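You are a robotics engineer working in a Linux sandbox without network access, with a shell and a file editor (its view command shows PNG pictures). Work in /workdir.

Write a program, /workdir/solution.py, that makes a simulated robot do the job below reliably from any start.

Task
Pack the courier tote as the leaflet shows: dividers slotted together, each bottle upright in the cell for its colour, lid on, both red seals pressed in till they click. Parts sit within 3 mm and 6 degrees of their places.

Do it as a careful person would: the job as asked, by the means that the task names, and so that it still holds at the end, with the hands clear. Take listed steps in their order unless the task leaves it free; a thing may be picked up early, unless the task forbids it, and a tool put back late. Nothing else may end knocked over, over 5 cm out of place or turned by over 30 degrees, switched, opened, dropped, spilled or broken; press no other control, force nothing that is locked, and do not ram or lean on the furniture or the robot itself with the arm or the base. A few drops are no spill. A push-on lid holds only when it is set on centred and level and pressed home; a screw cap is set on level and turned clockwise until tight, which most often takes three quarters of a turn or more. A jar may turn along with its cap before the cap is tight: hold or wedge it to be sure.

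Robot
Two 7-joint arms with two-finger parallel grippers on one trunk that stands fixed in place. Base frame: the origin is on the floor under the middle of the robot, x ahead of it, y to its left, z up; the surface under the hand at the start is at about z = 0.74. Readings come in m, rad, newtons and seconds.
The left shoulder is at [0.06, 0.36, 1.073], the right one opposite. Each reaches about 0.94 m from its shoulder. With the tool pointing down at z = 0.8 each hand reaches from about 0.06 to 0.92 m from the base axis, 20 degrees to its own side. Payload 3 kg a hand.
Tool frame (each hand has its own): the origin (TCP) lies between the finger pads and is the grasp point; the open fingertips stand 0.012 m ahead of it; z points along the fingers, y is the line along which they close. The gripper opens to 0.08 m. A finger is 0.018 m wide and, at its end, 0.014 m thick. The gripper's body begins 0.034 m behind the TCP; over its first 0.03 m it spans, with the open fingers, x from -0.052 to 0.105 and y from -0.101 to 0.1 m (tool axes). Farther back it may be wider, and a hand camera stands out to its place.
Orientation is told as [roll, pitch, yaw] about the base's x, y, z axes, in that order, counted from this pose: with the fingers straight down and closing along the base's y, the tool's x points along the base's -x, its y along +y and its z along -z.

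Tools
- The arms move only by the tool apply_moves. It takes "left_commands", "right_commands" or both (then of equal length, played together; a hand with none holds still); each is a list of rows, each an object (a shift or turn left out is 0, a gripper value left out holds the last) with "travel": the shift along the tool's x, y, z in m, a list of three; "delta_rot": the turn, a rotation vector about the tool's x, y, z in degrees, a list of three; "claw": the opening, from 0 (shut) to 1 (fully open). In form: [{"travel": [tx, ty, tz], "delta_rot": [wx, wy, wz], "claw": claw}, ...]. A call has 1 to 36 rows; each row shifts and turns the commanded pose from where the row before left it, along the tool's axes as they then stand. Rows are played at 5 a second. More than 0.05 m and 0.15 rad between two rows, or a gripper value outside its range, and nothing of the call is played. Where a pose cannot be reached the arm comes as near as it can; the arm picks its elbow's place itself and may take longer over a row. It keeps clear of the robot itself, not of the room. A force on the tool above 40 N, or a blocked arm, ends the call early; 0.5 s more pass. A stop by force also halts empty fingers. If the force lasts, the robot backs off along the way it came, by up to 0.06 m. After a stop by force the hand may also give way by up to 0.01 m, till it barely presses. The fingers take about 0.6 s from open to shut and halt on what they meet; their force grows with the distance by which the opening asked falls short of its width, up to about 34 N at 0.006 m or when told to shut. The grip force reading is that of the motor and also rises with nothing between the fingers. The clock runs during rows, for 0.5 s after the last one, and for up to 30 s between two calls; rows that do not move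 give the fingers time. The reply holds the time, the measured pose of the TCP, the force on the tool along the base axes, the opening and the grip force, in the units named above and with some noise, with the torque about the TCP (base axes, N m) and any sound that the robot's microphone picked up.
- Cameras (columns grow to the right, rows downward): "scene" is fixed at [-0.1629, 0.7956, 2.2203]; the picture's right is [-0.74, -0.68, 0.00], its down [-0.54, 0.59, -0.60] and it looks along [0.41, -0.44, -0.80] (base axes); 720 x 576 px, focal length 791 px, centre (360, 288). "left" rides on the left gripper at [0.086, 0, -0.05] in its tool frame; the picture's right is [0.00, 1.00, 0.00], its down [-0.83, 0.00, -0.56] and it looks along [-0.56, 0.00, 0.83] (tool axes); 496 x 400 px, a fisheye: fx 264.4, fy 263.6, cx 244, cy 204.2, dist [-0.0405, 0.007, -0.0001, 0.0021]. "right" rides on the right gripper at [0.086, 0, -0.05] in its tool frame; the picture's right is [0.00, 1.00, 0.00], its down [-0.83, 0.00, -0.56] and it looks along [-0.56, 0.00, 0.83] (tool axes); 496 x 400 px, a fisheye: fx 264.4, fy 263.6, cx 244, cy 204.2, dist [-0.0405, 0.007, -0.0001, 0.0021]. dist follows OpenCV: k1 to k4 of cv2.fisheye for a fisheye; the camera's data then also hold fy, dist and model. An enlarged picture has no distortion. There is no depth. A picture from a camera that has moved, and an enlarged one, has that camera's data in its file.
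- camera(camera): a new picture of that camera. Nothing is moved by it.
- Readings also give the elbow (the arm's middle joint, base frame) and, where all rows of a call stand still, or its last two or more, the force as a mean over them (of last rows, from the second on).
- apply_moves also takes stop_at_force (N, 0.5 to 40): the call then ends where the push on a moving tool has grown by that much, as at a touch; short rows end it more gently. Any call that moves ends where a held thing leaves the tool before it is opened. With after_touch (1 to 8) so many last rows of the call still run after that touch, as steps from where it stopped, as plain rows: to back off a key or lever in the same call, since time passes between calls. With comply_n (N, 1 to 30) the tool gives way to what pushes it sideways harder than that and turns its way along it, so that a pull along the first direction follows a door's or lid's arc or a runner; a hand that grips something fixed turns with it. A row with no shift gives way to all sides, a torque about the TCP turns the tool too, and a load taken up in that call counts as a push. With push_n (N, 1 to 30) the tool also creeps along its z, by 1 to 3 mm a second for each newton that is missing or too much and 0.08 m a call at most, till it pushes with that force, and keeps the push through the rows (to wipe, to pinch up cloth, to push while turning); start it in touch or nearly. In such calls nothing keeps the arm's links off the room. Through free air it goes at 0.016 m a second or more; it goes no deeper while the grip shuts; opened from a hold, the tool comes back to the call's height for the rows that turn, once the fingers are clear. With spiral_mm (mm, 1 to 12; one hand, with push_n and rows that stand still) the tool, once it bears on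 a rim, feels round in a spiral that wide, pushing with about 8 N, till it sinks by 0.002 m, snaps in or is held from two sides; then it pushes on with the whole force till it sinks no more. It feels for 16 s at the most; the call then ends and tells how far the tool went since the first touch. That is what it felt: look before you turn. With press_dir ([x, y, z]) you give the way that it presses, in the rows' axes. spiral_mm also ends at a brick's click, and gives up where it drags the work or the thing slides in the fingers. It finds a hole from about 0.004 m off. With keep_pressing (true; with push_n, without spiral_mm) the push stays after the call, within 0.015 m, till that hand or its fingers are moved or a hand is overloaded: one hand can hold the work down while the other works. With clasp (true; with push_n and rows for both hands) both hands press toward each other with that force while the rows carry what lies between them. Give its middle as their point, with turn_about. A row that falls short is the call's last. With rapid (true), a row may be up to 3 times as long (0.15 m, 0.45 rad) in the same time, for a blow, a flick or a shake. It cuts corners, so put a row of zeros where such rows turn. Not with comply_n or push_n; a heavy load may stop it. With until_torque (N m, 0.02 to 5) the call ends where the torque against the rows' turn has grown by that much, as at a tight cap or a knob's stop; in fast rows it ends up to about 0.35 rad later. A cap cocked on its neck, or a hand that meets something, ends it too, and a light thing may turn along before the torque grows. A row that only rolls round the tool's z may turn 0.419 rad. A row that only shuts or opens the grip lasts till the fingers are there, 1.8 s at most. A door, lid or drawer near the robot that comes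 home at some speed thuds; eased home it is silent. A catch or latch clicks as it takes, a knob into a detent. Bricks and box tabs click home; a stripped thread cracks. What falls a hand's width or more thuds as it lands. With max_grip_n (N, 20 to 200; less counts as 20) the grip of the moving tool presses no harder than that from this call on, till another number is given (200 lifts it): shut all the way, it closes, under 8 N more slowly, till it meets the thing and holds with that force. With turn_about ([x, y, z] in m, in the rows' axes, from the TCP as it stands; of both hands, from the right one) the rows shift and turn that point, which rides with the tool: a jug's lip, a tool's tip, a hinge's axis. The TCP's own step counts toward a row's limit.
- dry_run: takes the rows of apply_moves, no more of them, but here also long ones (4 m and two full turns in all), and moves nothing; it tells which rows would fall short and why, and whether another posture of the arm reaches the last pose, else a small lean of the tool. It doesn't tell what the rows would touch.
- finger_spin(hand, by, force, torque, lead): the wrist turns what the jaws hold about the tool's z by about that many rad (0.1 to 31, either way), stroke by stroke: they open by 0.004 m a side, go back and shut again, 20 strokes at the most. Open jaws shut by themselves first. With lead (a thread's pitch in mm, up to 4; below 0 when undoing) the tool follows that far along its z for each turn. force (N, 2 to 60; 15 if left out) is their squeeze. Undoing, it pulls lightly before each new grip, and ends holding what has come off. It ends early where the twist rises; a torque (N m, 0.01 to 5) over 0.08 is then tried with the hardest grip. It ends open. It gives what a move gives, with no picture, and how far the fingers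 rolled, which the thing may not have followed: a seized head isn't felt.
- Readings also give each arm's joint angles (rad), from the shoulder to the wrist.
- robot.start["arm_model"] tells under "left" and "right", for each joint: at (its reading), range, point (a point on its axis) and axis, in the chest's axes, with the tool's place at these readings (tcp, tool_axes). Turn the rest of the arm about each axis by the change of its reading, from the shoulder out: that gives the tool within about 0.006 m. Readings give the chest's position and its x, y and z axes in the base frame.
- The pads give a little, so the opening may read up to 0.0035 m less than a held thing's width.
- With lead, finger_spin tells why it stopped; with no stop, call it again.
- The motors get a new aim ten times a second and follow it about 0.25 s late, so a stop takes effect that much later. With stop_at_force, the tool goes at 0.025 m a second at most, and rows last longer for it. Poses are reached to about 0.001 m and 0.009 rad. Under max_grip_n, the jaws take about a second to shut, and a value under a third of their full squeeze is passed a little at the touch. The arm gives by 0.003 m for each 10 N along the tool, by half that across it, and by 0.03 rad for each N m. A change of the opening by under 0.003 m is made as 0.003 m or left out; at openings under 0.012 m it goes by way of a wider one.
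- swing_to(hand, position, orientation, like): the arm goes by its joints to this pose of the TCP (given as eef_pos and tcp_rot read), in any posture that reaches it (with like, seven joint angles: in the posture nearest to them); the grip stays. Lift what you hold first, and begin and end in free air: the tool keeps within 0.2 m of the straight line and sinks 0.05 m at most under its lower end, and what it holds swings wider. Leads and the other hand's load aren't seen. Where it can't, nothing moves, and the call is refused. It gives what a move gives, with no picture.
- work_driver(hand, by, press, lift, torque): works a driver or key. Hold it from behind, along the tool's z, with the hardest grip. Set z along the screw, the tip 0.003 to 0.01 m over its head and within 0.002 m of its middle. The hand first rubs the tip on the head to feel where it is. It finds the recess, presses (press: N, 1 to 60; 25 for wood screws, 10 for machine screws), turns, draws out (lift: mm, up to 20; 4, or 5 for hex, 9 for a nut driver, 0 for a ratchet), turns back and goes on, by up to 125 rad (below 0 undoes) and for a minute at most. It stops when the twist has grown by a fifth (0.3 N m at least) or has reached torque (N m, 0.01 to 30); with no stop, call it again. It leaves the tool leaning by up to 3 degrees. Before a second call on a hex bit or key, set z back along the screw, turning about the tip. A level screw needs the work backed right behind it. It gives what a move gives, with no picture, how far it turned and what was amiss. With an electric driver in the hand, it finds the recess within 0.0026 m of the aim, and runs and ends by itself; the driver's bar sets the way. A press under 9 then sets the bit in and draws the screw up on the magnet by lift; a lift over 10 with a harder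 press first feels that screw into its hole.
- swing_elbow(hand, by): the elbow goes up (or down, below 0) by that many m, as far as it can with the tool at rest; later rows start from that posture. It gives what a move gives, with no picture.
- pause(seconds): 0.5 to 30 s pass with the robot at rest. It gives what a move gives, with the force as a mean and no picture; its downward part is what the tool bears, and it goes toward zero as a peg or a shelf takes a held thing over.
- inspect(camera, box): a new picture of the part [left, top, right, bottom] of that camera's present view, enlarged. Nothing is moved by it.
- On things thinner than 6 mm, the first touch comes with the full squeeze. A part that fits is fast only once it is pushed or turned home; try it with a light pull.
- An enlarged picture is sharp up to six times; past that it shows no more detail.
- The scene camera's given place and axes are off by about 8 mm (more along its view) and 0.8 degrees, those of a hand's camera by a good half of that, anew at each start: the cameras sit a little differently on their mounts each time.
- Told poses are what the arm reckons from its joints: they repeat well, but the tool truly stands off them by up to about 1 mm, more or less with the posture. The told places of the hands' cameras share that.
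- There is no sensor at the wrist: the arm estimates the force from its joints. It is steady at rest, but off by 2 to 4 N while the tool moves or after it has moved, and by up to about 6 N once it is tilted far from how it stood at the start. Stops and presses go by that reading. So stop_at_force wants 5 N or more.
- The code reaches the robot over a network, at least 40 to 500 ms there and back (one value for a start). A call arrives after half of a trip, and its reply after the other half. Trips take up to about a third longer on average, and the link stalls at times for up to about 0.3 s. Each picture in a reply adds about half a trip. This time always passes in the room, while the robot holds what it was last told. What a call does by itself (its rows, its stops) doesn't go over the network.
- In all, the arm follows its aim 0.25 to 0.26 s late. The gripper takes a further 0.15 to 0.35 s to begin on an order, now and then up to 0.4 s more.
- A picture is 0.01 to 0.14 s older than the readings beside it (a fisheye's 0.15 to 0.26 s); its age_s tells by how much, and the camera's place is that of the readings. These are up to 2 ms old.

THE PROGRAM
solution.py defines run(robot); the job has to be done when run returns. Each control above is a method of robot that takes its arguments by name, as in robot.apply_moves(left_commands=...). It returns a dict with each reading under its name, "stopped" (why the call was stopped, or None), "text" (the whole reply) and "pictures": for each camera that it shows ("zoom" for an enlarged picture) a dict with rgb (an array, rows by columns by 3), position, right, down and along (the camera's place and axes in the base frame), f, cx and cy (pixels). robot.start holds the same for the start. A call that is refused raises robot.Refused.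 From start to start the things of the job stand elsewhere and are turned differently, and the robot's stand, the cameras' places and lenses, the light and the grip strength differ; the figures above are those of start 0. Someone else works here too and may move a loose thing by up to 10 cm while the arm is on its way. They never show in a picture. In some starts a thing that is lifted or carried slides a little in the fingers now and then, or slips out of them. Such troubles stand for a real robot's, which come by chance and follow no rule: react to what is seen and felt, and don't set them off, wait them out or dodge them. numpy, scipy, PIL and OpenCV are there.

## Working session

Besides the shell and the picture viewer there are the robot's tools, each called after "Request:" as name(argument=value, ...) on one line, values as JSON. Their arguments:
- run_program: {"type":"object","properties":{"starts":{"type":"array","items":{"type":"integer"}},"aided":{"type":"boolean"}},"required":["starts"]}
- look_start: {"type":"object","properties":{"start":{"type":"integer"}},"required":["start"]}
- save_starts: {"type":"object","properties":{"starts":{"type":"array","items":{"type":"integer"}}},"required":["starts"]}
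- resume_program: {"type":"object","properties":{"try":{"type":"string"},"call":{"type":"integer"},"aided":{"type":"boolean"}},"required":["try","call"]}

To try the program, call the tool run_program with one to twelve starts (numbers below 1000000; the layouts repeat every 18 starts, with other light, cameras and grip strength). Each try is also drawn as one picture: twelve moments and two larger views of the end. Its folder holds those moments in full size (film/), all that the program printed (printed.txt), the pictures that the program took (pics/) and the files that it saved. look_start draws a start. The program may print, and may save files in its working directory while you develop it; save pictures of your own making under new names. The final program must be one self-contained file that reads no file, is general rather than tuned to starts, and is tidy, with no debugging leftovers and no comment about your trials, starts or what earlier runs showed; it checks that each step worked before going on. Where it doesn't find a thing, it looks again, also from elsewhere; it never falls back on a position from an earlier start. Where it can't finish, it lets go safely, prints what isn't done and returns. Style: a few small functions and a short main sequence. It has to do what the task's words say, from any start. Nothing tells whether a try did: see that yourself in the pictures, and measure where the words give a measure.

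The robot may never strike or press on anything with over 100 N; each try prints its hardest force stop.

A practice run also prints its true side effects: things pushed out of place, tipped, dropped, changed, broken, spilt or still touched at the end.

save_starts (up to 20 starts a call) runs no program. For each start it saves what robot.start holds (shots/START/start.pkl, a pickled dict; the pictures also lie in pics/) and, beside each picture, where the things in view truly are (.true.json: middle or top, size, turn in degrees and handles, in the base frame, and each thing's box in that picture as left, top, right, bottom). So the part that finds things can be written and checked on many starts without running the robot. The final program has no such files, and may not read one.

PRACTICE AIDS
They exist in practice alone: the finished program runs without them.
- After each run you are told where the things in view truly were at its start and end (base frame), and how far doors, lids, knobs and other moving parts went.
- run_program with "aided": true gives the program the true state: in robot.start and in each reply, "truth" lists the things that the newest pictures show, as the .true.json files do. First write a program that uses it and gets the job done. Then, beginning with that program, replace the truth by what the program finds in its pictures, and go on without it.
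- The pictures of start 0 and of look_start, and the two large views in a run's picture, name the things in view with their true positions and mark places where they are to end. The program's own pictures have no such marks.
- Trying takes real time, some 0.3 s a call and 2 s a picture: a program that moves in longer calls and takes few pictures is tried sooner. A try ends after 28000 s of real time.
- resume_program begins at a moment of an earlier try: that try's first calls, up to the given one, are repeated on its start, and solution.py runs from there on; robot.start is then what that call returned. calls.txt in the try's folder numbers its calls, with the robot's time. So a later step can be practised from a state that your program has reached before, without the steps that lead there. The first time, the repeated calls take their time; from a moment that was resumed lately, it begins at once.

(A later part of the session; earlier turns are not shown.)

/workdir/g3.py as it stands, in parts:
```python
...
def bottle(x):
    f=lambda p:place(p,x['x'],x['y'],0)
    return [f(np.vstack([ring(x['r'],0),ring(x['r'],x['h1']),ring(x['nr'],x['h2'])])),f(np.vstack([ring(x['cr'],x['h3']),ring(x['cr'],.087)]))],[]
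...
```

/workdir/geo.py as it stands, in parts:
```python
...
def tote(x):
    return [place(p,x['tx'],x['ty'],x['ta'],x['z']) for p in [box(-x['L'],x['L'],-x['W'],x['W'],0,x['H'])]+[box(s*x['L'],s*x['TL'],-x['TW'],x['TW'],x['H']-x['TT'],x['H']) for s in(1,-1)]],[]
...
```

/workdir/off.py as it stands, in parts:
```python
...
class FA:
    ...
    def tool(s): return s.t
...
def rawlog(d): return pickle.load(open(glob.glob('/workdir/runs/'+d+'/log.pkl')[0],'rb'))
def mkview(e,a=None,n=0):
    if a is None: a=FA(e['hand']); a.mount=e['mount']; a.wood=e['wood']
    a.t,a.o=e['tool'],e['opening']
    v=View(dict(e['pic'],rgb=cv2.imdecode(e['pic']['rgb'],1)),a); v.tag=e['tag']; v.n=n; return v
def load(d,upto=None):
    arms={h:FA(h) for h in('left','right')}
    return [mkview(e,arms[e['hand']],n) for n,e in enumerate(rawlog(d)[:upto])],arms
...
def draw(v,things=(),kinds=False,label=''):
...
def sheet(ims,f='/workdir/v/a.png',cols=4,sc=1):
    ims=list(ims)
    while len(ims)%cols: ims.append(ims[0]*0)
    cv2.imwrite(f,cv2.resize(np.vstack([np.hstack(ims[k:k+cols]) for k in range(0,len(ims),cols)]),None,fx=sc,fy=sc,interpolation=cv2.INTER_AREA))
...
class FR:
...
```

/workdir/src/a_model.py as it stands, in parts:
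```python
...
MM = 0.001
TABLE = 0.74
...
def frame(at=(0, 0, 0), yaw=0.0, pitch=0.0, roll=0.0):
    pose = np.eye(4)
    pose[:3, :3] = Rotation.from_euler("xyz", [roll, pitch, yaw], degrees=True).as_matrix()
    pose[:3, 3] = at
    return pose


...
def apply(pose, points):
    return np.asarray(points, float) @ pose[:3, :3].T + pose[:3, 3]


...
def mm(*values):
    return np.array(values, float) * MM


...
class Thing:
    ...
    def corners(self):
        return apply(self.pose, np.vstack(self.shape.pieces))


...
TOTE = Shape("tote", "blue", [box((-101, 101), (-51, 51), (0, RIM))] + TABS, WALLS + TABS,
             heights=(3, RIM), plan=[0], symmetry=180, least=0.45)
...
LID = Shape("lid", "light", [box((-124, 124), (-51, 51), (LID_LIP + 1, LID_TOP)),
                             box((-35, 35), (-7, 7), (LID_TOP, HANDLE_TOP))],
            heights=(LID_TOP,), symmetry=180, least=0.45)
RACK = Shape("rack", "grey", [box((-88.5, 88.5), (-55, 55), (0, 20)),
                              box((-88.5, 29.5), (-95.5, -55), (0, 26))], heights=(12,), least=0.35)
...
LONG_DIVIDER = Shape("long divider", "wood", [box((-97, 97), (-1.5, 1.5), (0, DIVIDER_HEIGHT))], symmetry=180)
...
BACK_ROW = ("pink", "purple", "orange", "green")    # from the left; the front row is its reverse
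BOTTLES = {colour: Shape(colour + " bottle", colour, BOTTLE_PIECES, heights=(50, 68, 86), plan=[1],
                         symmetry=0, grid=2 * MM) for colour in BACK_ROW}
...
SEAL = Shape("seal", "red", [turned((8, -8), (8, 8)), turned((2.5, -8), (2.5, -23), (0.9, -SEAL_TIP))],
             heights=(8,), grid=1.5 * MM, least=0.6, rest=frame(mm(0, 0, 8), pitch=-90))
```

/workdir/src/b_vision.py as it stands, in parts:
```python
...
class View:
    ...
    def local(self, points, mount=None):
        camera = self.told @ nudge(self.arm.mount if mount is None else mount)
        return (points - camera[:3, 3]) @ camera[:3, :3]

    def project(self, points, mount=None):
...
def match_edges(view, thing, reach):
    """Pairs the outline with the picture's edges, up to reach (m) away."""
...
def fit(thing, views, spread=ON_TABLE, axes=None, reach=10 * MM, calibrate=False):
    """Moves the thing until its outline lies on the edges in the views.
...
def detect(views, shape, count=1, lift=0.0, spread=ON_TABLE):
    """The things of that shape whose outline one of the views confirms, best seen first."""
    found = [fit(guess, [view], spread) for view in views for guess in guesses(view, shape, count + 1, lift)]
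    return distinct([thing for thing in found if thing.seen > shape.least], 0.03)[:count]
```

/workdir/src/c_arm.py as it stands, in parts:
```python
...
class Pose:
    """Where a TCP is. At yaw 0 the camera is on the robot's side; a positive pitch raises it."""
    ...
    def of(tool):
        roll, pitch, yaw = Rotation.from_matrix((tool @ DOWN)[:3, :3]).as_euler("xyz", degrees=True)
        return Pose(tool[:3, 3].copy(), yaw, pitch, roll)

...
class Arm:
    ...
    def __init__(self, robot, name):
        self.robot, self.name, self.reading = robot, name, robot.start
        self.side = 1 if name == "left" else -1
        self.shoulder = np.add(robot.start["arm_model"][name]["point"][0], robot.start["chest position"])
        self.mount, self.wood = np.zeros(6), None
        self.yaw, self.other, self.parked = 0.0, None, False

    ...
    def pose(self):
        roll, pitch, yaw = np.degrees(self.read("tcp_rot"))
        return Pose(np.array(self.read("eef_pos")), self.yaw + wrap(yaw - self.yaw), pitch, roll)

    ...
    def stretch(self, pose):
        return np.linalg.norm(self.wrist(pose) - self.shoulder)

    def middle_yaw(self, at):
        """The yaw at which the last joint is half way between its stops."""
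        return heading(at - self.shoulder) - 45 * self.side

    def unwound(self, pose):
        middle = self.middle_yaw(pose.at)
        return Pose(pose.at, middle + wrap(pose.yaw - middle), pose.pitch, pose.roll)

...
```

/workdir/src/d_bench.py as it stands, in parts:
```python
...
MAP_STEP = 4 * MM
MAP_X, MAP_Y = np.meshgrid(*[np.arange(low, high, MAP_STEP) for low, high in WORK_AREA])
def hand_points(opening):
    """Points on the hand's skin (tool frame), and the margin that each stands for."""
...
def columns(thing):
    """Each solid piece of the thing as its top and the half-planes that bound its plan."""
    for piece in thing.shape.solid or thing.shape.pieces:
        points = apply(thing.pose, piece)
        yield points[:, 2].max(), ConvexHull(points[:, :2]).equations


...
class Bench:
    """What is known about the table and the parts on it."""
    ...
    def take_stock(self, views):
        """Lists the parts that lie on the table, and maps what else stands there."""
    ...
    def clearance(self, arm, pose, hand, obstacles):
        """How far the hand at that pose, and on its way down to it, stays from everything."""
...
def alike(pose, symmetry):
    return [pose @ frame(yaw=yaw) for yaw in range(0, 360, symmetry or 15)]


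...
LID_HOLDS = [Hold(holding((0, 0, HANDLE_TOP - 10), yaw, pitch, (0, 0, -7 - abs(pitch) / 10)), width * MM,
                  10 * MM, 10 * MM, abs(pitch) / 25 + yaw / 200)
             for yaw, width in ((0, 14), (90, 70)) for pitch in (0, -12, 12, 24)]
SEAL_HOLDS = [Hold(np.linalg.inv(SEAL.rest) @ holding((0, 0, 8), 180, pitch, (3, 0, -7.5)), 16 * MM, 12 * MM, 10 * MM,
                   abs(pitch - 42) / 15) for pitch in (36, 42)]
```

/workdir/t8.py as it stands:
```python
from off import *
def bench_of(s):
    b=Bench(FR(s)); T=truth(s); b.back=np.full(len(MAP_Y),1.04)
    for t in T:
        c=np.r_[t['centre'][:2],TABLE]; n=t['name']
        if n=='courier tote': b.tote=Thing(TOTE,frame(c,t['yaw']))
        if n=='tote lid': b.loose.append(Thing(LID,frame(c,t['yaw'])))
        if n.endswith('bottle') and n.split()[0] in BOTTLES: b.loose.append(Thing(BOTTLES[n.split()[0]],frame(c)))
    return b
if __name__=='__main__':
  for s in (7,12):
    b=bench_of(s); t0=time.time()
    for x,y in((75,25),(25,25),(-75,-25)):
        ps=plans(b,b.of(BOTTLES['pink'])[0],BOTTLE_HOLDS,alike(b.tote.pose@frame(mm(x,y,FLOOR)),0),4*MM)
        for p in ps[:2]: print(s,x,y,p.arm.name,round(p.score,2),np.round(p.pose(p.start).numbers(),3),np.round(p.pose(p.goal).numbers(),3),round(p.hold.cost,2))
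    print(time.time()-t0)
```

Request:
run_program(starts=[0,1,2,3,5,6,8,9], aided=true)

```text
start 0: the program ran to its end; ended at 552 s after 325 calls; force stops 0; side effects: tote pink is still touched; picture: runs/009_start0/film.png
truly, at the start (base frame, m): courier tote middle [0.504, 0.057, 0.789], turned 124.0 degrees; long divider middle [0.7, 0.357, 0.775], turned -91.0 degrees; short divider middle [0.568, 0.359, 0.775], turned -91.0 degrees; short divider middle [0.612, 0.358, 0.775], turned -91.0 degrees; short divider middle [0.656, 0.358, 0.775], turned -91.0 degrees; green bottle middle [0.761, -0.162, 0.783], turned -43.0 degrees; green bottle middle [0.687, -0.119, 0.783], turned 79.0 degrees; orange bottle middle [0.46, -0.137, 0.783], turned 110.0 degrees; orange bottle middle [0.611, -0.15, 0.783], turned 118.0 degrees; purple bottle middle [0.537, -0.293, 0.783], turned 177.0 degrees; purple bottle middle [0.681, -0.052, 0.783], turned 117.0 degrees; pink bottle middle [0.645, -0.225, 0.783], turned 145.0 degrees; pink bottle middle [0.538, -0.195, 0.783], turned 147.0 degrees; tote lid middle [0.755, 0.12, 0.753], turned -90.0 degrees; red seal middle [0.742, 0.415, 0.748], turned -89.0 degrees; red seal middle [0.482, 0.365, 0.748], turned 134.0 degrees
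truly, at the end (base frame, m): courier tote middle [0.506, 0.059, 0.789], turned 124.0 degrees; long divider middle [0.506, 0.06, 0.774], turned -56.0 degrees; short divider middle [0.477, 0.101, 0.774], turned -146.0 degrees; short divider middle [0.505, 0.059, 0.774], turned -146.0 degrees; short divider middle [0.533, 0.018, 0.774], turned -146.0 degrees; green bottle middle [0.443, 0.108, 0.787], turned 111.0 degrees; green bottle middle [0.568, 0.013, 0.787], turned -127.0 degrees; orange bottle middle [0.54, 0.052, 0.787], turned 114.0 degrees; orange bottle middle [0.472, 0.066, 0.787], turned 137.0 degrees; purple bottle middle [0.5, 0.025, 0.787], turned -148.0 degrees; purple bottle middle [0.513, 0.095, 0.787], turned 121.0 degrees; pink bottle middle [0.529, -0.015, 0.903], turned -137.0 degrees; pink bottle middle [0.483, 0.134, 0.787], turned -164.0 degrees; tote lid middle [0.755, 0.12, 0.753], turned -90.0 degrees; red seal middle [0.742, 0.415, 0.748], turned -89.0 degrees; red seal middle [0.482, 0.365, 0.748], turned 134.0 degrees
pack_bottle ['pink', -75.0, 25.0] the tote is not where it was
sim 551 s, cpu 24 s, 325 calls, 96 views

start 1: the program ran to its end; ended at 67 s after 38 calls; force stops 0; side effects: none; picture: runs/009_start1/film.png
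truly, at the start (base frame, m): courier tote middle [0.608, -0.04, 0.789], turned 103.0 degrees; long divider middle [0.583, 0.222, 0.775], turned -105.0 degrees; short divider middle [0.455, 0.256, 0.775], turned -105.0 degrees; short divider middle [0.498, 0.245, 0.775], turned -105.0 degrees; short divider middle [0.54, 0.233, 0.775], turned -105.0 degrees; green bottle middle [0.817, -0.341, 0.783], turned 121.0 degrees; green bottle middle [0.783, -0.243, 0.783], turned 61.0 degrees; orange bottle middle [0.518, -0.376, 0.783], turned -9.0 degrees; orange bottle middle [0.602, -0.232, 0.783], turned 149.0 degrees; purple bottle middle [0.417, -0.283, 0.783], turned 61.0 degrees; purple bottle middle [0.439, 0.022, 0.783], turned 94.0 degrees; pink bottle middle [0.697, -0.253, 0.783], turned -97.0 degrees; pink bottle middle [0.349, -0.083, 0.783], turned -97.0 degrees; tote lid middle [0.755, -0.03, 0.753], turned -90.0 degrees; red seal middle [0.714, 0.333, 0.748], turned 172.0 degrees; red seal middle [0.745, 0.159, 0.748], turned -84.0 degrees
truly, at the end (base frame, m): courier tote middle [0.608, -0.04, 0.789], turned 103.0 degrees; long divider middle [0.583, 0.222, 0.775], turned -105.0 degrees; short divider middle [0.455, 0.256, 0.775], turned -105.0 degrees; short divider middle [0.498, 0.245, 0.775], turned -105.0 degrees; short divider middle [0.54, 0.233, 0.775], turned -105.0 degrees; green bottle middle [0.817, -0.341, 0.783], turned 121.0 degrees; green bottle middle [0.783, -0.243, 0.783], turned 61.0 degrees; orange bottle middle [0.518, -0.376, 0.783], turned -9.0 degrees; orange bottle middle [0.602, -0.232, 0.783], turned 149.0 degrees; purple bottle middle [0.417, -0.283, 0.783], turned 61.0 degrees; purple bottle middle [0.439, 0.022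, 0.783], turned 94.0 degrees; pink bottle middle [0.697, -0.253, 0.783], turned -97.0 degrees; pink bottle middle [0.349, -0.083, 0.783], turned -97.0 degrees; tote lid middle [0.755, -0.03, 0.753], turned -90.0 degrees; red seal middle [0.714, 0.333, 0.748], turned 172.0 degrees; red seal middle [0.745, 0.159, 0.748], turned -84.0 degrees
pack_divider [66, 0] no hand can bring the part to its place
sim 61 s, cpu 8 s, 38 calls, 18 views

start 2: the program ran to its end; ended at 624 s after 368 calls; force stops 0; side effects: none; picture: runs/009_start2/film.png
truly, at the start (base frame, m): courier tote middle [0.686, 0.077, 0.789], turned 89.0 degrees; long divider middle [0.749, 0.402, 0.775], turned -105.0 degrees; short divider middle [0.622, 0.437, 0.775], turned -105.0 degrees; short divider middle [0.665, 0.426, 0.775], turned -105.0 degrees; short divider middle [0.707, 0.414, 0.775], turned -105.0 degrees; green bottle middle [0.521, 0.029, 0.783], turned -79.0 degrees; green bottle middle [0.649, -0.159, 0.783], turned -69.0 degrees; orange bottle middle [0.548, 0.113, 0.783], turned -112.0 degrees; orange bottle middle [0.662, 0.258, 0.783], turned -56.0 degrees; purple bottle middle [0.83, -0.122, 0.783], turned 3.0 degrees; purple bottle middle [0.813, -0.207, 0.783], turned 17.0 degrees; pink bottle middle [0.471, -0.111, 0.783], turned -18.0 degrees; pink bottle middle [0.562, -0.041, 0.783], turned -151.0 degrees; tote lid middle [0.853, 0.102, 0.753], turned -74.0 degrees; red seal middle [0.87, 0.481, 0.748], turned 29.0 degrees; red seal middle [0.886, 0.323, 0.748], turned 88.0 degrees
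truly, at the end (base frame, m): courier tote middle [0.69, 0.081, 0.789], turned 90.0 degrees; tote lid middle [0.691, 0.081, 0.845], turned -90.0 degrees; red seal middle [0.87, 0.481, 0.748], turned 29.0 degrees; red seal middle [0.886, 0.323, 0.748], turned 88.0 degrees; grey platter middle [0.76, -0.36, 0.754], turned -90.0 degrees; green bush middle [0.65, -0.39, 0.746], turned -90.0 degrees; orange flange middle [0.85, -0.475, 0.753], turned -90.0 degrees; scanner battery middle [0.56, 0.8, 0.746], turned -87.0 degrees; unwinder base middle [0.71, -0.55, 0.795], turned -90.0 degrees; scanner battery middle [0.648, 0.8, 0.746], turned -90.0 degrees; slotted block middle [0.68, 0.401, 0.753], turned -105.0 degrees
press_seal [113] no hand can bring the part to its place
sim 622 s, cpu 24 s, 368 calls, 110 views

start 3: the program ran to its end; ended at 516 s after 335 calls; force stops 0; side effects: none; picture: runs/009_start3/film.png
truly, at the start (base frame, m): courier tote middle [0.694, 0.049, 0.789], turned -85.0 degrees; long divider middle [0.843, 0.35, 0.775], turned -61.0 degrees; short divider middle [0.727, 0.287, 0.775], turned -61.0 degrees; short divider middle [0.766, 0.308, 0.775], turned -61.0 degrees; short divider middle [0.804, 0.329, 0.775], turned -61.0 degrees; green bottle middle [0.574, -0.317, 0.783], turned -1.0 degrees; green bottle middle [0.791, -0.333, 0.783], turned -24.0 degrees; orange bottle middle [0.722, -0.239, 0.783], turned 141.0 degrees; orange bottle middle [0.482, -0.041, 0.783], turned -158.0 degrees; purple bottle middle [0.721, -0.141, 0.783], turned 87.0 degrees; purple bottle middle [0.661, -0.309, 0.783], turned -51.0 degrees; pink bottle middle [0.564, -0.391, 0.783], turned 126.0 degrees; pink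 bottle middle [0.588, -0.092, 0.783], turned 61.0 degrees; tote lid middle [0.857, 0.034, 0.753], turned -90.0 degrees; red seal middle [0.553, 0.177, 0.748], turned 131.0 degrees; red seal middle [0.539, 0.087, 0.748], turned 75.0 degrees
truly, at the end (base frame, m): courier tote middle [0.697, 0.048, 0.789], turned -85.0 degrees; long divider middle [0.697, 0.047, 0.774], turned -85.0 degrees; short divider middle [0.693, 0.097, 0.774], turned 5.0 degrees; short divider middle [0.697, 0.048, 0.774], turned 5.0 degrees; short divider middle [0.702, -0.002, 0.774], turned 5.0 degrees; green bottle middle [0.668, 0.12, 0.787], turned 139.0 degrees; green bottle middle [0.728, -0.024, 0.787], turned 116.0 degrees; orange bottle middle [0.671, 0.07, 0.787], turned 160.0 degrees; orange bottle middle [0.726, 0.024, 0.787], turned -33.0 degrees; purple bottle middle [0.675, 0.021, 0.787], turned 92.0 degrees; purple bottle middle [0.721, 0.076, 0.787], turned -30.0 degrees; pink bottle middle [0.68, -0.029, 0.787], turned 176.0 degrees; pink bottle middle [0.715, 0.123, 0.787], turned 66.0 degrees; tote lid middle [0.857, 0.034, 0.753], turned -90.0 degrees; red seal middle [0.553, 0.177, 0.748], turned 131.0 degrees; red seal middle [0.539, 0.087, 0.748], turned 75.0 degrees
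close_lid [] no hand can bring the part to its place
sim 516 s, cpu 21 s, 335 calls, 97 views

start 5: the program ran to its end; ended at 625 s after 375 calls; force stops 0; side effects: none; picture: runs/009_start5/film.png
truly, at the start (base frame, m): courier tote middle [0.575, 0.178, 0.789], turned -12.0 degrees; long divider middle [0.805, 0.413, 0.775], turned -90.0 degrees; short divider middle [0.673, 0.414, 0.775], turned -90.0 degrees; short divider middle [0.717, 0.414, 0.775], turned -90.0 degrees; short divider middle [0.761, 0.414, 0.775], turned -90.0 degrees; green bottle middle [0.661, -0.094, 0.783], turned 116.0 degrees; green bottle middle [0.433, -0.201, 0.783], turned -169.0 degrees; orange bottle middle [0.608, -0.023, 0.783], turned 132.0 degrees; orange bottle middle [0.641, -0.187, 0.783], turned -169.0 degrees; purple bottle middle [0.835, -0.223, 0.783], turned 123.0 degrees; purple bottle middle [0.582, -0.234, 0.783], turned 93.0 degrees; pink bottle middle [0.454, -0.017, 0.783], turned -151.0 degrees; pink bottle middle [0.756, -0.14, 0.783], turned -62.0 degrees; tote lid middle [0.783, 0.078, 0.753], turned -93.0 degrees; red seal middle [0.516, 0.331, 0.748], turned 24.0 degrees; red seal middle [0.517, 0.474, 0.748], turned 65.0 degrees
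truly, at the end (base frame, m): courier tote middle [0.577, 0.178, 0.789], turned -11.0 degrees; tote lid middle [0.577, 0.178, 0.845], turned -11.0 degrees; red seal middle [0.516, 0.331, 0.748], turned 24.0 degrees; red seal middle [0.517, 0.474, 0.748], turned 65.0 degrees; guide spool middle [0.61, -0.71, 0.766], turned -90.0 degrees; unwinder base middle [0.66, -0.55, 0.795], turned -90.0 degrees; green bush middle [0.6, -0.39, 0.746], turned -90.0 degrees; slotted block middle [0.74, 0.394, 0.753], turned -90.0 degrees; narrow label roll middle [0.72, -0.73, 0.76], turned -90.0 degrees
press_seal [113] no hand can bring the part to its place
sim 623 s, cpu 24 s, 375 calls, 114 views

start 6: the program crashed; ended at 41 s after 25 calls; force stops 0; side effects: none; picture: runs/009_start6/film.png
truly, at the start (base frame, m): courier tote middle [0.571, 0.037, 0.789], turned -89.0 degrees; long divider middle [0.741, 0.295, 0.775], turned -90.0 degrees; short divider middle [0.609, 0.295, 0.775], turned -90.0 degrees; short divider middle [0.653, 0.295, 0.775], turned -90.0 degrees; short divider middle [0.697, 0.295, 0.775], turned -90.0 degrees; green bottle middle [0.676, -0.178, 0.783], turned 113.0 degrees; green bottle middle [0.801, -0.319, 0.783], turned 128.0 degrees; orange bottle middle [0.678, -0.268, 0.783], turned -176.0 degrees; orange bottle middle [0.69, 0.04, 0.783], turned 91.0 degrees; purple bottle middle [0.45, -0.257, 0.783], turned 5.0 degrees; purple bottle middle [0.802, -0.184, 0.783], turned -74.0 degrees; pink bottle middle [0.599, -0.362, 0.783], turned -10.0 degrees; pink bottle middle [0.689, 0.11, 0.783], turned 177.0 degrees; tote lid middle [0.805, 0.02, 0.753], turned -90.0 degrees; red seal middle [0.479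, 0.232, 0.748], turned -56.0 degrees; red seal middle [0.548, 0.303, 0.748], turned -128.0 degrees
truly, at the end (base frame, m): courier tote middle [0.571, 0.037, 0.789], turned -89.0 degrees; long divider middle [0.741, 0.295, 0.775], turned -90.0 degrees; short divider middle [0.609, 0.295, 0.775], turned -90.0 degrees; short divider middle [0.653, 0.295, 0.775], turned -90.0 degrees; short divider middle [0.697, 0.295, 0.775], turned -90.0 degrees; green bottle middle [0.676, -0.178, 0.783], turned 113.0 degrees; green bottle middle [0.801, -0.319, 0.783], turned 128.0 degrees; orange bottle middle [0.678, -0.268, 0.783], turned -176.0 degrees; orange bottle middle [0.69, 0.04, 0.783], turned 91.0 degrees; purple bottle middle [0.45, -0.257, 0.783], turned 5.0 degrees; purple bottle middle [0.802, -0.184, 0.783], turned -74.0 degrees; pink bottle middle [0.599, -0.362, 0.783], turned -10.0 degrees; pink bottle middle [0.689, 0.11, 0.783], turned 177.0 degrees; tote lid middle [0.805, 0.02, 0.753], turned -90.0 degrees; red seal middle [0.479, 0.232, 0.748], turned -56.0 degrees; red seal middle [0.548, 0.303, 0.748], turned -128.0 degrees
sim 41 s, cpu 2 s, 25 calls, 11 views
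Traceback (most recent call last):
  File "solution.py", line 940, in run
    _run(_Spy(robot))
    ~~~~^^^^^^^^^^^^^
  File "solution.py", line 870, in run
    bench.calibrate(views)
    ~~~~~~~~~~~~~~~^^^^^^^
  File "solution.py", line 602, in calibrate
    raise Trouble("the views of the tote do not agree")
<run_path>.Trouble: the views of the tote do not agree

start 8: the program ran to its end; ended at 532 s after 361 calls; force stops 0; side effects: none; picture: runs/009_start8/film.png
truly, at the start (base frame, m): courier tote middle [0.509, -0.095, 0.789], turned -17.0 degrees; long divider middle [0.697, 0.298, 0.775], turned -95.0 degrees; short divider middle [0.566, 0.31, 0.775], turned -95.0 degrees; short divider middle [0.609, 0.306, 0.775], turned -95.0 degrees; short divider middle [0.653, 0.302, 0.775], turned -95.0 degrees; green bottle middle [0.627, -0.332, 0.783], turned -142.0 degrees; green bottle middle [0.666, -0.253, 0.783], turned 164.0 degrees; orange bottle middle [0.506, -0.399, 0.783], turned 86.0 degrees; orange bottle middle [0.502, -0.266, 0.783], turned 160.0 degrees; purple bottle middle [0.851, -0.277, 0.783], turned -24.0 degrees; purple bottle middle [0.74, -0.322, 0.783], turned -155.0 degrees; pink bottle middle [0.611, -0.419, 0.783], turned 142.0 degrees; pink bottle middle [0.663, 0.046, 0.783], turned 22.0 degrees; tote lid middle [0.801, -0.039, 0.753], turned -74.0 degrees; red seal middle [0.559, 0.14, 0.748], turned -119.0 degrees; red seal middle [0.652, 0.124, 0.748], turned 6.0 degrees
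truly, at the end (base frame, m): courier tote middle [0.509, -0.092, 0.789], turned -16.0 degrees; tote lid middle [0.509, -0.092, 0.845], turned -16.0 degrees; red seal middle [0.559, 0.14, 0.748], turned -119.0 degrees; red seal middle [0.652, 0.124, 0.748], turned 6.0 degrees; scanner battery middle [0.51, 0.7, 0.746], turned -87.0 degrees; scanner battery middle [0.598, 0.7, 0.746], turned -90.0 degrees; green bush middle [0.6, -0.49, 0.746], turned -90.0 degrees; grey platter middle [0.71, -0.46, 0.754], turned -90.0 degrees; scanner battery middle [0.7, 0.735, 0.746], turned -91.0 degrees
press_seal [113] no hand can bring the part to its place
sim 530 s, cpu 21 s, 361 calls, 107 views

start 9: the program ran to its end; ended at 569 s after 363 calls; force stops 0; side effects: none; picture: runs/009_start9/film.png
truly, at the start (base frame, m): courier tote middle [0.618, 0.031, 0.789], turned -90.0 degrees; long divider middle [0.58, 0.343, 0.775], turned -53.0 degrees; short divider middle [0.475, 0.264, 0.775], turned -53.0 degrees; short divider middle [0.51, 0.291, 0.775], turned -53.0 degrees; short divider middle [0.545, 0.317, 0.775], turned -53.0 degrees; green bottle middle [0.784, -0.296, 0.783], turned 158.0 degrees; green bottle middle [0.625, -0.208, 0.783], turned 33.0 degrees; orange bottle middle [0.48, -0.023, 0.783], turned 0.0 degrees; orange bottle middle [0.561, -0.283, 0.783], turned 49.0 degrees; purple bottle middle [0.613, -0.358, 0.783], turned -37.0 degrees; purple bottle middle [0.656, -0.28, 0.783], turned -176.0 degrees; pink bottle middle [0.536, -0.156, 0.783], turned 167.0 degrees; pink bottle middle [0.709, -0.21, 0.783], turned 171.0 degrees; tote lid middle [0.757, 0.056, 0.753], turned -89.0 degrees; red seal middle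 [0.529, 0.109, 0.748], turned -143.0 degrees; red seal middle [0.781, 0.27, 0.748], turned 63.0 degrees
truly, at the end (base frame, m): courier tote middle [0.618, 0.031, 0.789], turned -90.0 degrees; tote lid middle [0.617, 0.03, 0.845], turned 90.0 degrees; red seal middle [0.529, 0.109, 0.748], turned -143.0 degrees; red seal middle [0.781, 0.27, 0.748], turned 63.0 degrees; scanner battery middle [0.46, 0.7, 0.746], turned -87.0 degrees; scanner battery middle [0.548, 0.7, 0.746], turned -90.0 degrees; green bush middle [0.55, -0.49, 0.746], turned -90.0 degrees; grey platter middle [0.66, -0.46, 0.754], turned -90.0 degrees; scanner battery middle [0.65, 0.735, 0.746], turned -91.0 degrees
press_seal [113] no hand can bring the part to its place
sim 568 s, cpu 23 s, 363 calls, 107 views
```

```bash
cd /workdir; cat > scan.py <<'E'
import sys,re,glob,ast,numpy as np
for d in sorted(glob.glob('/workdir/runs/%s_start*'%sys.argv[1]),key=lambda s:int(s.split('start')[1])):
    print('##',d.split('/')[-1]); step=''; shown=''
    for l in open(d+'/trace.txt'):
        l=l.rstrip(); flag=False
        if '=====' in l: step=l[7:]; continue
        m=re.search(r'^\s*\S+ (gripped|lifted|brought).*expect (\[.*?\]) top (\S+) TRUE (.*?) (\[.*?\]) yaw (\S+) tilt (\S+) z (\[.*?\])',l)
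        if m:
            e=np.array(ast.literal_eval(m[2]));t=np.array(ast.literal_eval(m[5]));z=ast.literal_eval(m[8])
            dz=z[1]*1000-float(m[3]); 
            if np.linalg.norm((e-t)[:2])>2.2 or abs(dz)>1.6 or (float(m[7])>2 and 'seal' not in m[4]): flag=True; l='%s %s %s dxy %s dz %.1f tilt %s'%(l[:7],m[1],l.split()[2],np.round((t-e)[:2],1),dz,m[7])
        m=re.search(r'measure.*moved (\[.*?\]) \S+ seen (\S+)',l)
        if m and (np.linalg.norm(ast.literal_eval(m[1]))>4 or float(m[2])<0.55): flag=True
        if ' call ' in l and 'changed by as much' not in l: flag=True
        m=re.search(r'(lowered|pressed) off (\[.*?\])',l)
        if m and (np.abs(ast.literal_eval(m[2])).max()>1.7): flag=True
        if 'NOTE' in l: flag=True
        if flag:
            if shown!=step: print(' ',step); shown=step
            print('   ',l[:int(sys.argv[2]) if len(sys.argv)>2 else 150])
E
python3 scan.py 009
```

```text
## 009_start0
  ===== call 309 pack_bottle ['pink', -75.0, 25.0]
     550.7 measure #93 tote [506.7, 59.3, 740.0] yaw 124.03 moved [0.2, 0.1, 0.0] -0.04 seen 0.45 TRUE courier tote [506.0, 59.0, 789.0] yaw 124.0 tilt 0 
## 009_start1
## 009_start2
  ===== call 162 pack_bottle ['purple', 25.0, -25.0]
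     305.4  gripped #48 dxy [ 3.4 -0.1] dz 0.0 tilt 0
     309.2  lifted #49 dxy [ 3.  -0.1] dz 0.2 tilt 1
     312.5  brought #51 dxy [3.  0.2] dz 0.4 tilt 1
  ===== call 284 pack_bottle ['purple', -25.0, 25.0]
     509.5  gripped #83 dxy [2.8 0. ] dz 0.0 tilt 0
     513.2  lifted #84 dxy [2.5 0.3] dz -0.4 tilt 0
     516.0  brought #86 dxy [ 2.6 -0.2] dz -0.2 tilt 1
  ===== call 309 pack_bottle ['pink', -75.0, 25.0]
     545.3  gripped #90 dxy [1.8 1.3] dz 0.0 tilt 1
## 009_start3
## 009_start5
  ===== call 212 pack_bottle ['green', -75.0, -25.0]
     382.1  lifted #63 dxy [-0.4  0.1] dz -1.8 tilt 0
  ===== call 333 close_lid []
     575.0 measure #97 lid [783.3, 76.2, 740.0] yaw 86.90 moved [-0.0, -1.1, 0.0] 0.02 seen 0.52 TRUE tote lid [783.0, 78.0, 753.0] yaw -93.0 tilt 0 z [0.
     584.2  lifted #99 dxy [0.2 2.4] dz 0.1 tilt 0
## 009_start6
## 009_start8
  ===== call 164 pack_bottle ['purple', 25.0, -25.0]
     278.6  lifted #50 dxy [ 2.1 -0.7] dz 0.4 tilt 1
  ===== call 213 pack_bottle ['green', -75.0, -25.0]
     344.6  gripped #63 dxy [2.2 0. ] dz 0.0 tilt 0
  ===== call 285 pack_bottle ['purple', -25.0, 25.0]
     433.5 measure #82 purple bottle [848.6, -276.3, 740.0] yaw 0.00 moved [-4.1, 1.1, 0.0] 0.00 seen 0.80 TRUE purple bottle [851.0, -277.0, 783.0] yaw -
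     440.9  gripped #84 dxy [ 2.7 -0.5] dz 0.0 tilt 0
     444.2  lifted #85 dxy [2.2 0.2] dz 0.6 tilt 0
     447.5  brought #87 dxy [0.7 2.3] dz -0.4 tilt 0
  ===== call 309 pack_bottle ['pink', -75.0, 25.0]
     481.9 measure #93 tote [508.8, -92.7, 740.0] yaw 163.61 moved [-0.5, 0.4, 0.0] -0.01 seen 0.53 TRUE courier tote [510.0, -93.0, 789.0] yaw -16.0 tilt
## 009_start9
```

```bash
cd /workdir; grep -A7 "call 162" runs/009_start2/trace.txt | cut -c1-170; cat > t9.py <<'E'
from off import *
def V(run,n): return mkview(rawlog(run)[n],n=n)
if __name__=='__main__':
  ims=[]
  for run,n,sh,at,yaw in [('009_start2',46,BOTTLES['purple'],(.830,-.122),0),('009_start2',47,BOTTLES['purple'],(.830,-.122),0),('009_start0',93,TOTE,(.5067,.0593),124),('009_start5',97,LID,(.7833,.0762),86.9)]:
    v=V(run,n); t=fit(Thing(sh,frame(np.r_[at,TABLE],yaw)),[v],reach=8*MM); print(t.at,t.seen)
    ims+=[draw(v,[t]),draw(v,[t],True)]
  vs,arms=load('009_start6'); tote=detect(vs[:6],TOTE,spread=(30*MM,30*MM,10*MM,0,0,.3))[0]; print(tote.at,tote.seen); tote.at[2]=TABLE
  fit(tote,vs[6:],calibrate=True); fit(tote,vs[6:]+vs[:3],reach=4*MM,calibrate=True); print(arms['right'].mount,[match_edges(v,tote,1.5*MM)[1] for v in vs[6:]])
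  ims+=[draw(v,[tote]) for v in vs[6:10]]
  sheet(ims,sc=0.85)
E
python3 t9.py
```

```text
 286.8 ===== call 162 pack_bottle ['purple', 25.0, -25.0]
 286.8 plan right purple bottle score 3.03 [810.3, -207.3, 828.6] y-0.0 p-18.0 r0.0 -> [712.2, 104.5, 832.6] y14.2 p-18.0 r-0.0
 297.3 measure #46 purple bottle [810.0, -207.0, 740.0] yaw 0.00 moved [-2.8, 0.3, 0.0] 0.00 seen 0.74 TRUE purple bottle [813.0, -207.0, 783.0] yaw 17.0 tilt 0 z [0.74, 
 300.5 measure #47 purple bottle [809.6, -206.9, 740.0] yaw 0.00 moved [-0.4, 0.1, 0.0] 0.00 seen 0.77 TRUE purple bottle [813.0, -207.0, 783.0] yaw 17.0 tilt 0 z [0.74, 
 305.4 gripped #48 [808.0, -206.6, 829.4] y0.0 p-17.6 r0.4 w 20.7 expect [809.6, -206.9, 804.0] top 827.0 TRUE purple bottle [813.0, -207.0, 784.0] yaw 17.0 tilt 0 z [0.7
 309.2 lifted #49 [806.9, -206.5, 950.0] y-0.5 p-18.4 r0.2 w 20.7 expect [809.0, -206.9, 924.6] top 947.8 TRUE purple bottle [812.0, -207.0, 904.0] yaw 16.0 tilt 1 z [0.8
 312.5 measure #50 tote [687.8, 80.7, 740.0] yaw 89.47 moved [-1.5, 0.2, 0.0] 0.25 seen 0.76 TRUE courier tote [689.0, 80.0, 789.0] yaw 90.0 tilt 0 z [0.74, 0.838]
 312.5 brought #51 [711.3, 104.8, 948.0] y14.7 p-17.6 r0.2 w 20.7 expect [713.0, 104.8, 922.6] top 945.6 TRUE purple bottle [716.0, 105.0, 902.0] yaw 32.0 tilt 1 z [0.858
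[ 0.83  -0.122  0.74 ] 0.0
[ 0.83  -0.122  0.74 ] 0.0
[0.50674998 0.05932547 0.74      ] 0.44660194174757284
[0.78332564 0.07624336 0.74      ] 0.522633744855967
[0.57924248 0.03731196 0.73686636] 1.0
[ 0.00204298  0.00074194  0.0035901   0.00157054  0.00492504 -0.00576362] [np.float64(0.2523364485981308), np.float64(0.9881422924901185), np.float64(0.7909090909090909), np.float64(0.7767441860465116), np.float64(0.9166666666666666)]
```

View /workdir/v/a.png

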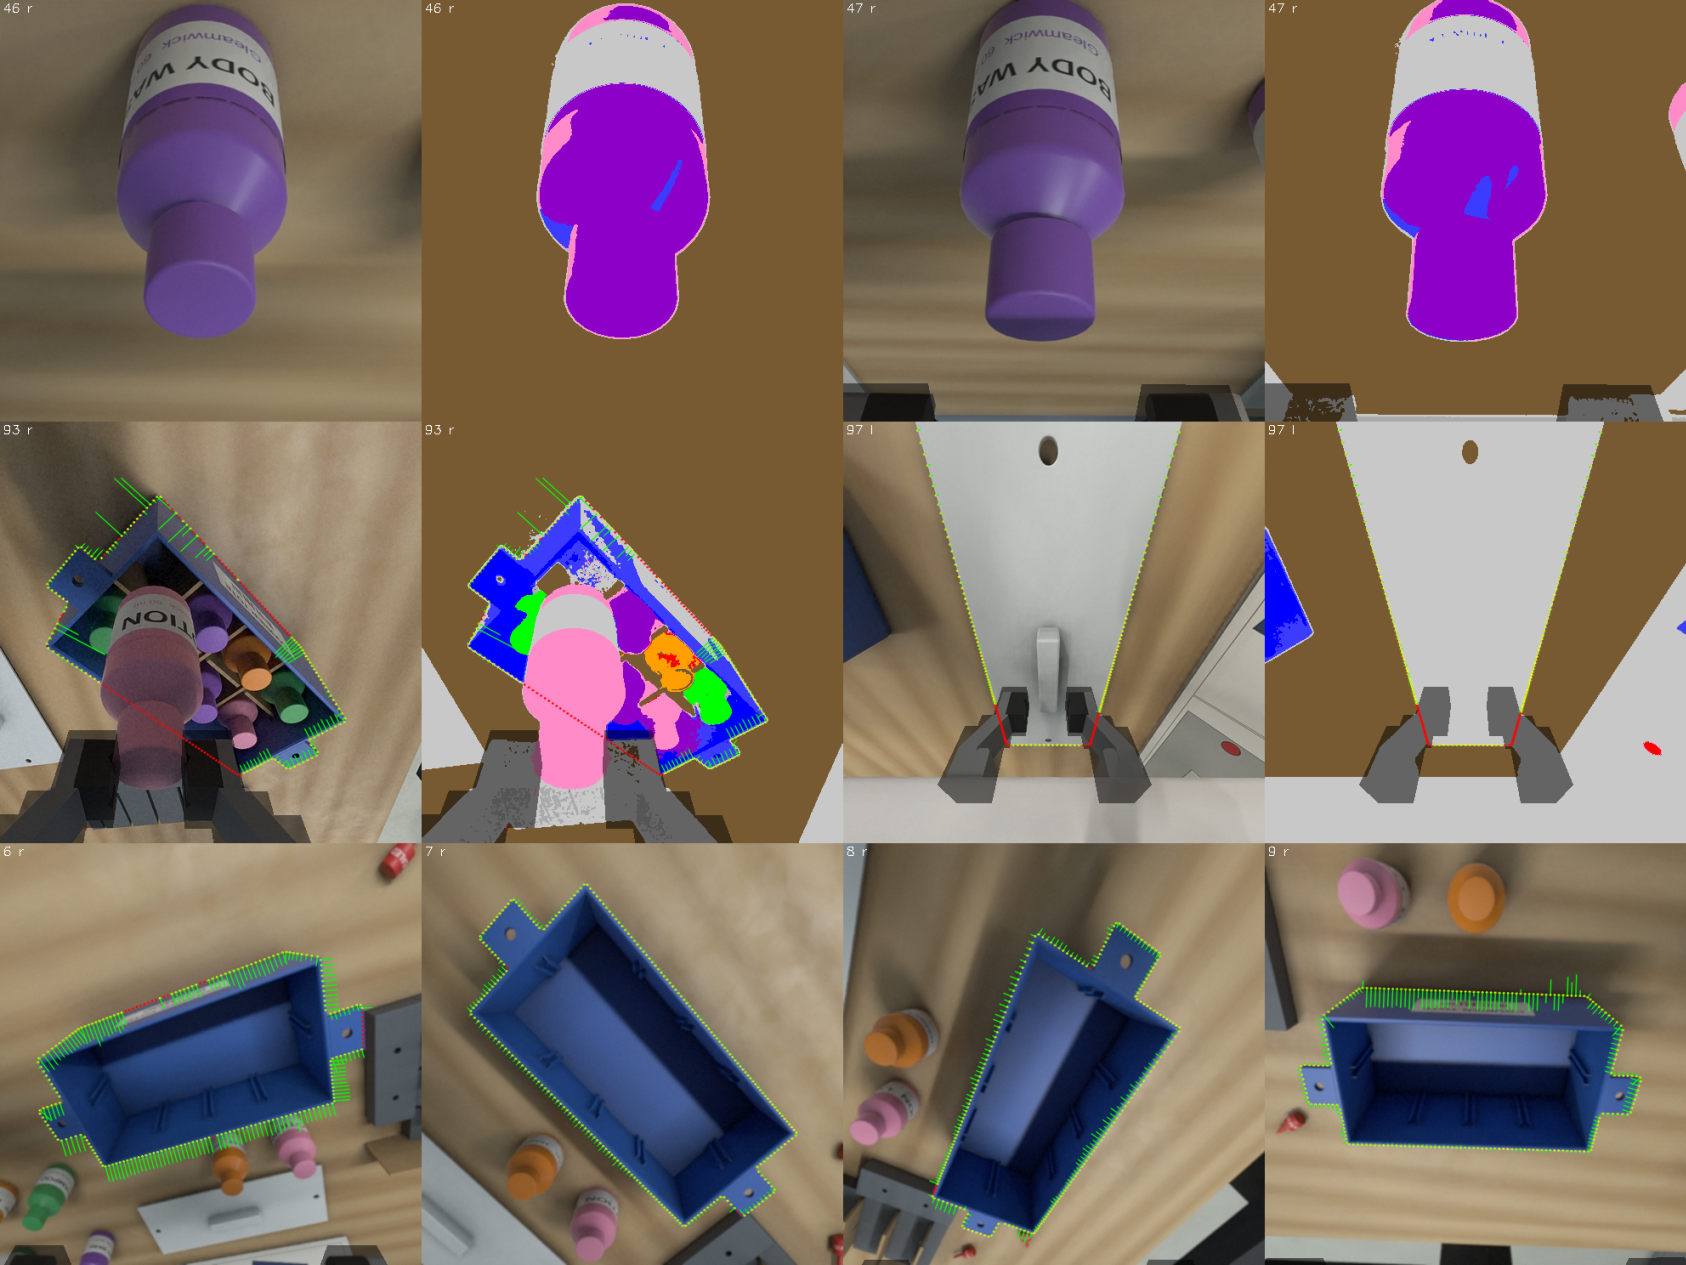

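```bash
cd /workdir; cat > t10.py <<'E'
from off import *
CAM=frame(mm(86,0,-50))
for run in ('009_start6','009_start2'):
    L=rawlog(run); print(run,[round(float(1000*np.linalg.norm((e['tool']@CAM)[:3,3]-e['pic']['position'])),1) for e in L[:24]],[round(e['pic'].get('age_s',-1),2) for e in L[:12]])
# bottle profile: residual by height, at the true place
rows=[]
for run in ('009_start2','009_start8','009_start9','009_start5','009_start3'):
    L=rawlog(run)
    for l in open('runs/%s/trace.txt'%run):
        import re,ast
        m=re.search(r'measure #(\d+) (\w+) bottle.*TRUE \w+ bottle (\[.*?\])',l)
        if m:
            v=mkview(L[int(m[1])]); c=np.array(ast.literal_eval(m[3]))*MM; t=Thing(BOTTLES[m[2]],frame([c[0],c[1],TABLE]))
            (_,P,T,N),_=match_edges(v,t,4*MM); sc=v.lens['f']/np.linalg.norm(v.local(apply(t.pose,P)),axis=1)
            r=((T-v.project(apply(t.pose,P)))*N).sum(1)/sc*1000
            cam=v.told[:3,3]-t.at; rad=P[:,:2]/np.linalg.norm(P[:,:2],axis=1,keepdims=True); side=rad@cam[:2]/np.linalg.norm(cam[:2])
            rows+=list(zip(P[:,2]*1000,side,r,[BACK_ROW.index(m[2])]*len(r)))
R=np.array(rows)
for name,m in [('label top',(R[:,0]<41.1)&(R[:,1]>.7)),('side',(R[:,0]>42)&(R[:,0]<55)),('shoulder',(np.abs(R[:,0]-56)<.1)),('cap side',(R[:,0]>70)&(R[:,0]<86)),('cap far',(R[:,0]>86.9)&(R[:,1]<-.7))]:
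    print(name,[(int((m&(R[:,3]==k)).sum()),np.round(np.percentile(R[m&(R[:,3]==k),2],[20,50,80]),1).tolist()) for k in range(4)])
E
python3 t10.py; cat > t11.py <<'E'
from t8 import *
b=bench_of(9); b.loose=[]
seal=Thing(SEAL,frame((.529,.109,TABLE),40)@SEAL.rest); print(seal.pose.round(3))
for h in SEAL_HOLDS:
    p=Pose.of(seal.pose@h.tool); print(p, apply(p.tool(),hand_points(.028)[0])[:,2].min())
    print(Pose.of(frame()@h.tool))
E
python3 t11.py
```

```text
009_start6 [1.1, 1.2, 1.0, 1.2, 0.6, 1.4, 1.0, 1.2, 0.9, 0.9, 1.0] [0.18, 0.18, 0.18, 0.22, 0.21, 0.2, 0.17, 0.18, 0.19, 0.16, 0.18]
009_start2 [1.5, 1.0, 1.0, 1.7, 0.7, 1.1, 1.2, 1.5, 1.1, 1.1, 1.2, 0.5, 0.9, 1.0, 0.5, 0.6, 0.7, 0.7, 1.0, 1.2, 0.7, 0.8, 0.7, 0.8] [0.21, 0.22, 0.2, 0.17, 0.17, 0.17, 0.22, 0.21, 0.23, 0.2, 0.17, 0.18]
label top [(507, [0.1, 0.9, 1.5]), (490, [0.3, 0.9, 2.2]), (501, [0.4, 1.1, 1.5]), (501, [-0.1, 0.7, 1.4])]
side [(259, [-0.4, 0.0, 0.7]), (277, [-1.3, -0.4, 0.3]), (267, [-0.5, 0.1, 0.6]), (263, [-1.0, -0.4, 0.5])]
shoulder [(587, [-0.3, 0.4, 0.8]), (485, [-0.5, 0.1, 0.5]), (553, [-0.7, 0.1, 0.6]), (563, [-0.5, 0.2, 0.8])]
cap side [(222, [-0.5, -0.0, 0.7]), (352, [-0.6, -0.1, 0.5]), (249, [-0.4, -0.0, 0.4]), (237, [-0.5, 0.1, 0.4])]
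cap far [(322, [-1.2, -0.6, -0.0]), (315, [-1.5, -0.7, -0.3]), (323, [-1.1, -0.8, -0.2]), (322, [-1.0, -0.4, 0.2])]
[[ 0.    -0.643 -0.766  0.529]
 [ 0.     0.766 -0.643  0.109]
 [ 1.     0.     0.     0.748]
 [ 0.     0.     0.     1.   ]]
Pose(at=array([0.52748221, 0.10772642, 0.75583098]), yaw=np.float64(-140.0), pitch=np.float64(36.00000000000003), roll=np.float64(0.0)) 0.740832712011558
Pose(at=array([7.83098321e-03, 2.42643974e-19, 1.98133841e-03]), yaw=np.float64(180.0), pitch=np.float64(-53.99999999999997), roll=np.float64(1.2722218725854067e-14))
Pose(at=array([0.52686347, 0.10720724, 0.75558098]), yaw=np.float64(-140.0), pitch=np.float64(42.00000000000001), roll=np.float64(0.0)) 0.7406410646471986
Pose(at=array([7.58097801e-03, 3.41559512e-19, 2.78904507e-03]), yaw=np.float64(180.0), pitch=np.float64(-47.99999999999999), roll=np.float64(0.0))
```

```bash
cd /workdir; cat >> off.py <<'E'
def rebench(run):
    s=int(run.split('start')[1]); L=rawlog(run); b=Bench(FR(s)); arms={h:FA(h) for h in('left','right')}
    n=next((k for k,e in enumerate(L) if e['tag']!='survey'),len(L)); vs=[mkview(e,arms[e['hand']],k) for k,e in enumerate(L[:n])]
    sv=[v for v in vs if 'dist' in v.lens][:6]
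    b.tote=detect(sv,TOTE,spread=(30*MM,30*MM,10*MM,0,0,.3))[0]; b.tote.at[2]=TABLE
    for h in('right','left'):
        c=[v for v in vs if v.arm.name==h and 'dist' not in v.lens]
        fit(b.tote,c,calibrate=True); fit(b.tote,c+[v for v in sv if v.arm.name==h],reach=4*MM,calibrate=True)
    b.take_stock(sv); return b,sv
def mapim(b):
    im=np.uint8(b.bare)[...,None]*np.uint8([60,100,140])
    for j,x in enumerate(b.back): im[j,min(int((x-MAP_X[0,0])/MAP_STEP),im.shape[1]-1)]=(0,0,255)
    for t in b.loose+[b.tote]:
        cv2.polylines(im,[cv2.convexHull(np.int32((t.corners()[:,:2]-[MAP_X[0,0],MAP_Y[0,0]])/MAP_STEP))],True,(0,255,0))
    return cv2.resize(im[::-1],None,fx=2,fy=2,interpolation=0)
E
cat > t12.py <<'E'
from off import *
b,sv=rebench('009_start1'); print([(t.shape.name,t.at.round(3),round(t.yaw),round(t.seen,2)) for t in b.loose if t.shape in(RACK,LID,LONG_DIVIDER)])
ims=[mapim(b)]
b,sv=rebench('009_start3'); ims.append(mapim(b)); sheet(ims,cols=2)
lid=b.of(LID)[0]; obs=[c for o in b.of(RACK)+[b.tote] for c in columns(o)]
for h in LID_HOLDS:
  for arm in b.arms:
    for part in alike(lid.pose,180):
        p=arm.unwound(Pose.of(part@h.tool)); print(arm.name,h.width,round(p.yaw),round(p.pitch),'str %.3f'%arm.stretch(p),'yaw %d'%(p.yaw-arm.middle_yaw(p.at)),'room %.1f'%(1000*b.clearance(arm,p,hand_points(h.width+h.spare),obs)),end=' | ')
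  print()
E
python3 t12.py
```

```text
[('rack', array([0.928, 0.171, 0.74 ]), -2, np.float64(0.57)), ('lid', array([ 0.753, -0.027,  0.74 ]), 90, np.float64(1.0)), ('long divider', array([0.994, 0.169, 0.745]), 88, 0.0)]
left 0.014 90 0 str 0.780 yaw 156 room -2.9 | left 0.014 -90 0 str 0.780 yaw -23 room -2.9 | right 0.014 90 0 str 0.809 yaw 18 room -2.9 | right 0.014 -90 0 str 0.809 yaw -161 room -2.9 | 
left 0.014 90 -12 str 0.798 yaw 156 room -5.5 | left 0.014 -90 -12 str 0.766 yaw -23 room -3.6 | right 0.014 90 -12 str 0.792 yaw 18 room -5.5 | right 0.014 -90 -12 str 0.830 yaw -161 room -3.6 | 
left 0.014 90 12 str 0.766 yaw 156 room -3.6 | left 0.014 -90 12 str 0.798 yaw -23 room -5.5 | right 0.014 90 12 str 0.830 yaw 18 room -3.6 | right 0.014 -90 12 str 0.792 yaw -161 room -5.5 | 
left 0.014 90 24 str 0.756 yaw 156 room -9.7 | left 0.014 -90 24 str 0.818 yaw -23 room -9.1 | right 0.014 90 24 str 0.854 yaw 17 room -9.7 | right 0.014 -90 24 str 0.778 yaw -161 room -9.1 | 
left 0.07 -180 0 str 0.780 yaw -113 room -4.1 | left 0.07 0 0 str 0.780 yaw 66 room -4.1 | right 0.07 180 0 str 0.809 yaw 108 room -4.1 | right 0.07 0 0 str 0.809 yaw -71 room -4.1 | 
left 0.07 -180 -12 str 0.822 yaw -113 room -27.2 | left 0.07 0 -12 str 0.744 yaw 66 room -4.0 | right 0.07 180 -12 str 0.849 yaw 108 room -27.2 | right 0.07 0 -12 str 0.774 yaw -71 room -4.0 | 
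left 0.07 -180 12 str 0.744 yaw -113 room 23.7 | left 0.07 0 12 str 0.822 yaw 66 room 8.4 | right 0.07 180 12 str 0.774 yaw 108 room 23.7 | right 0.07 0 12 str 0.849 yaw -71 room 8.4 | 
left 0.07 -180 24 str 0.715 yaw -113 room 16.5 | left 0.07 0 24 str 0.867 yaw 66 room 21.2 | right 0.07 180 24 str 0.746 yaw 108 room 16.5 | right 0.07 0 24 str 0.892 yaw -71 room 21.2 | 
```

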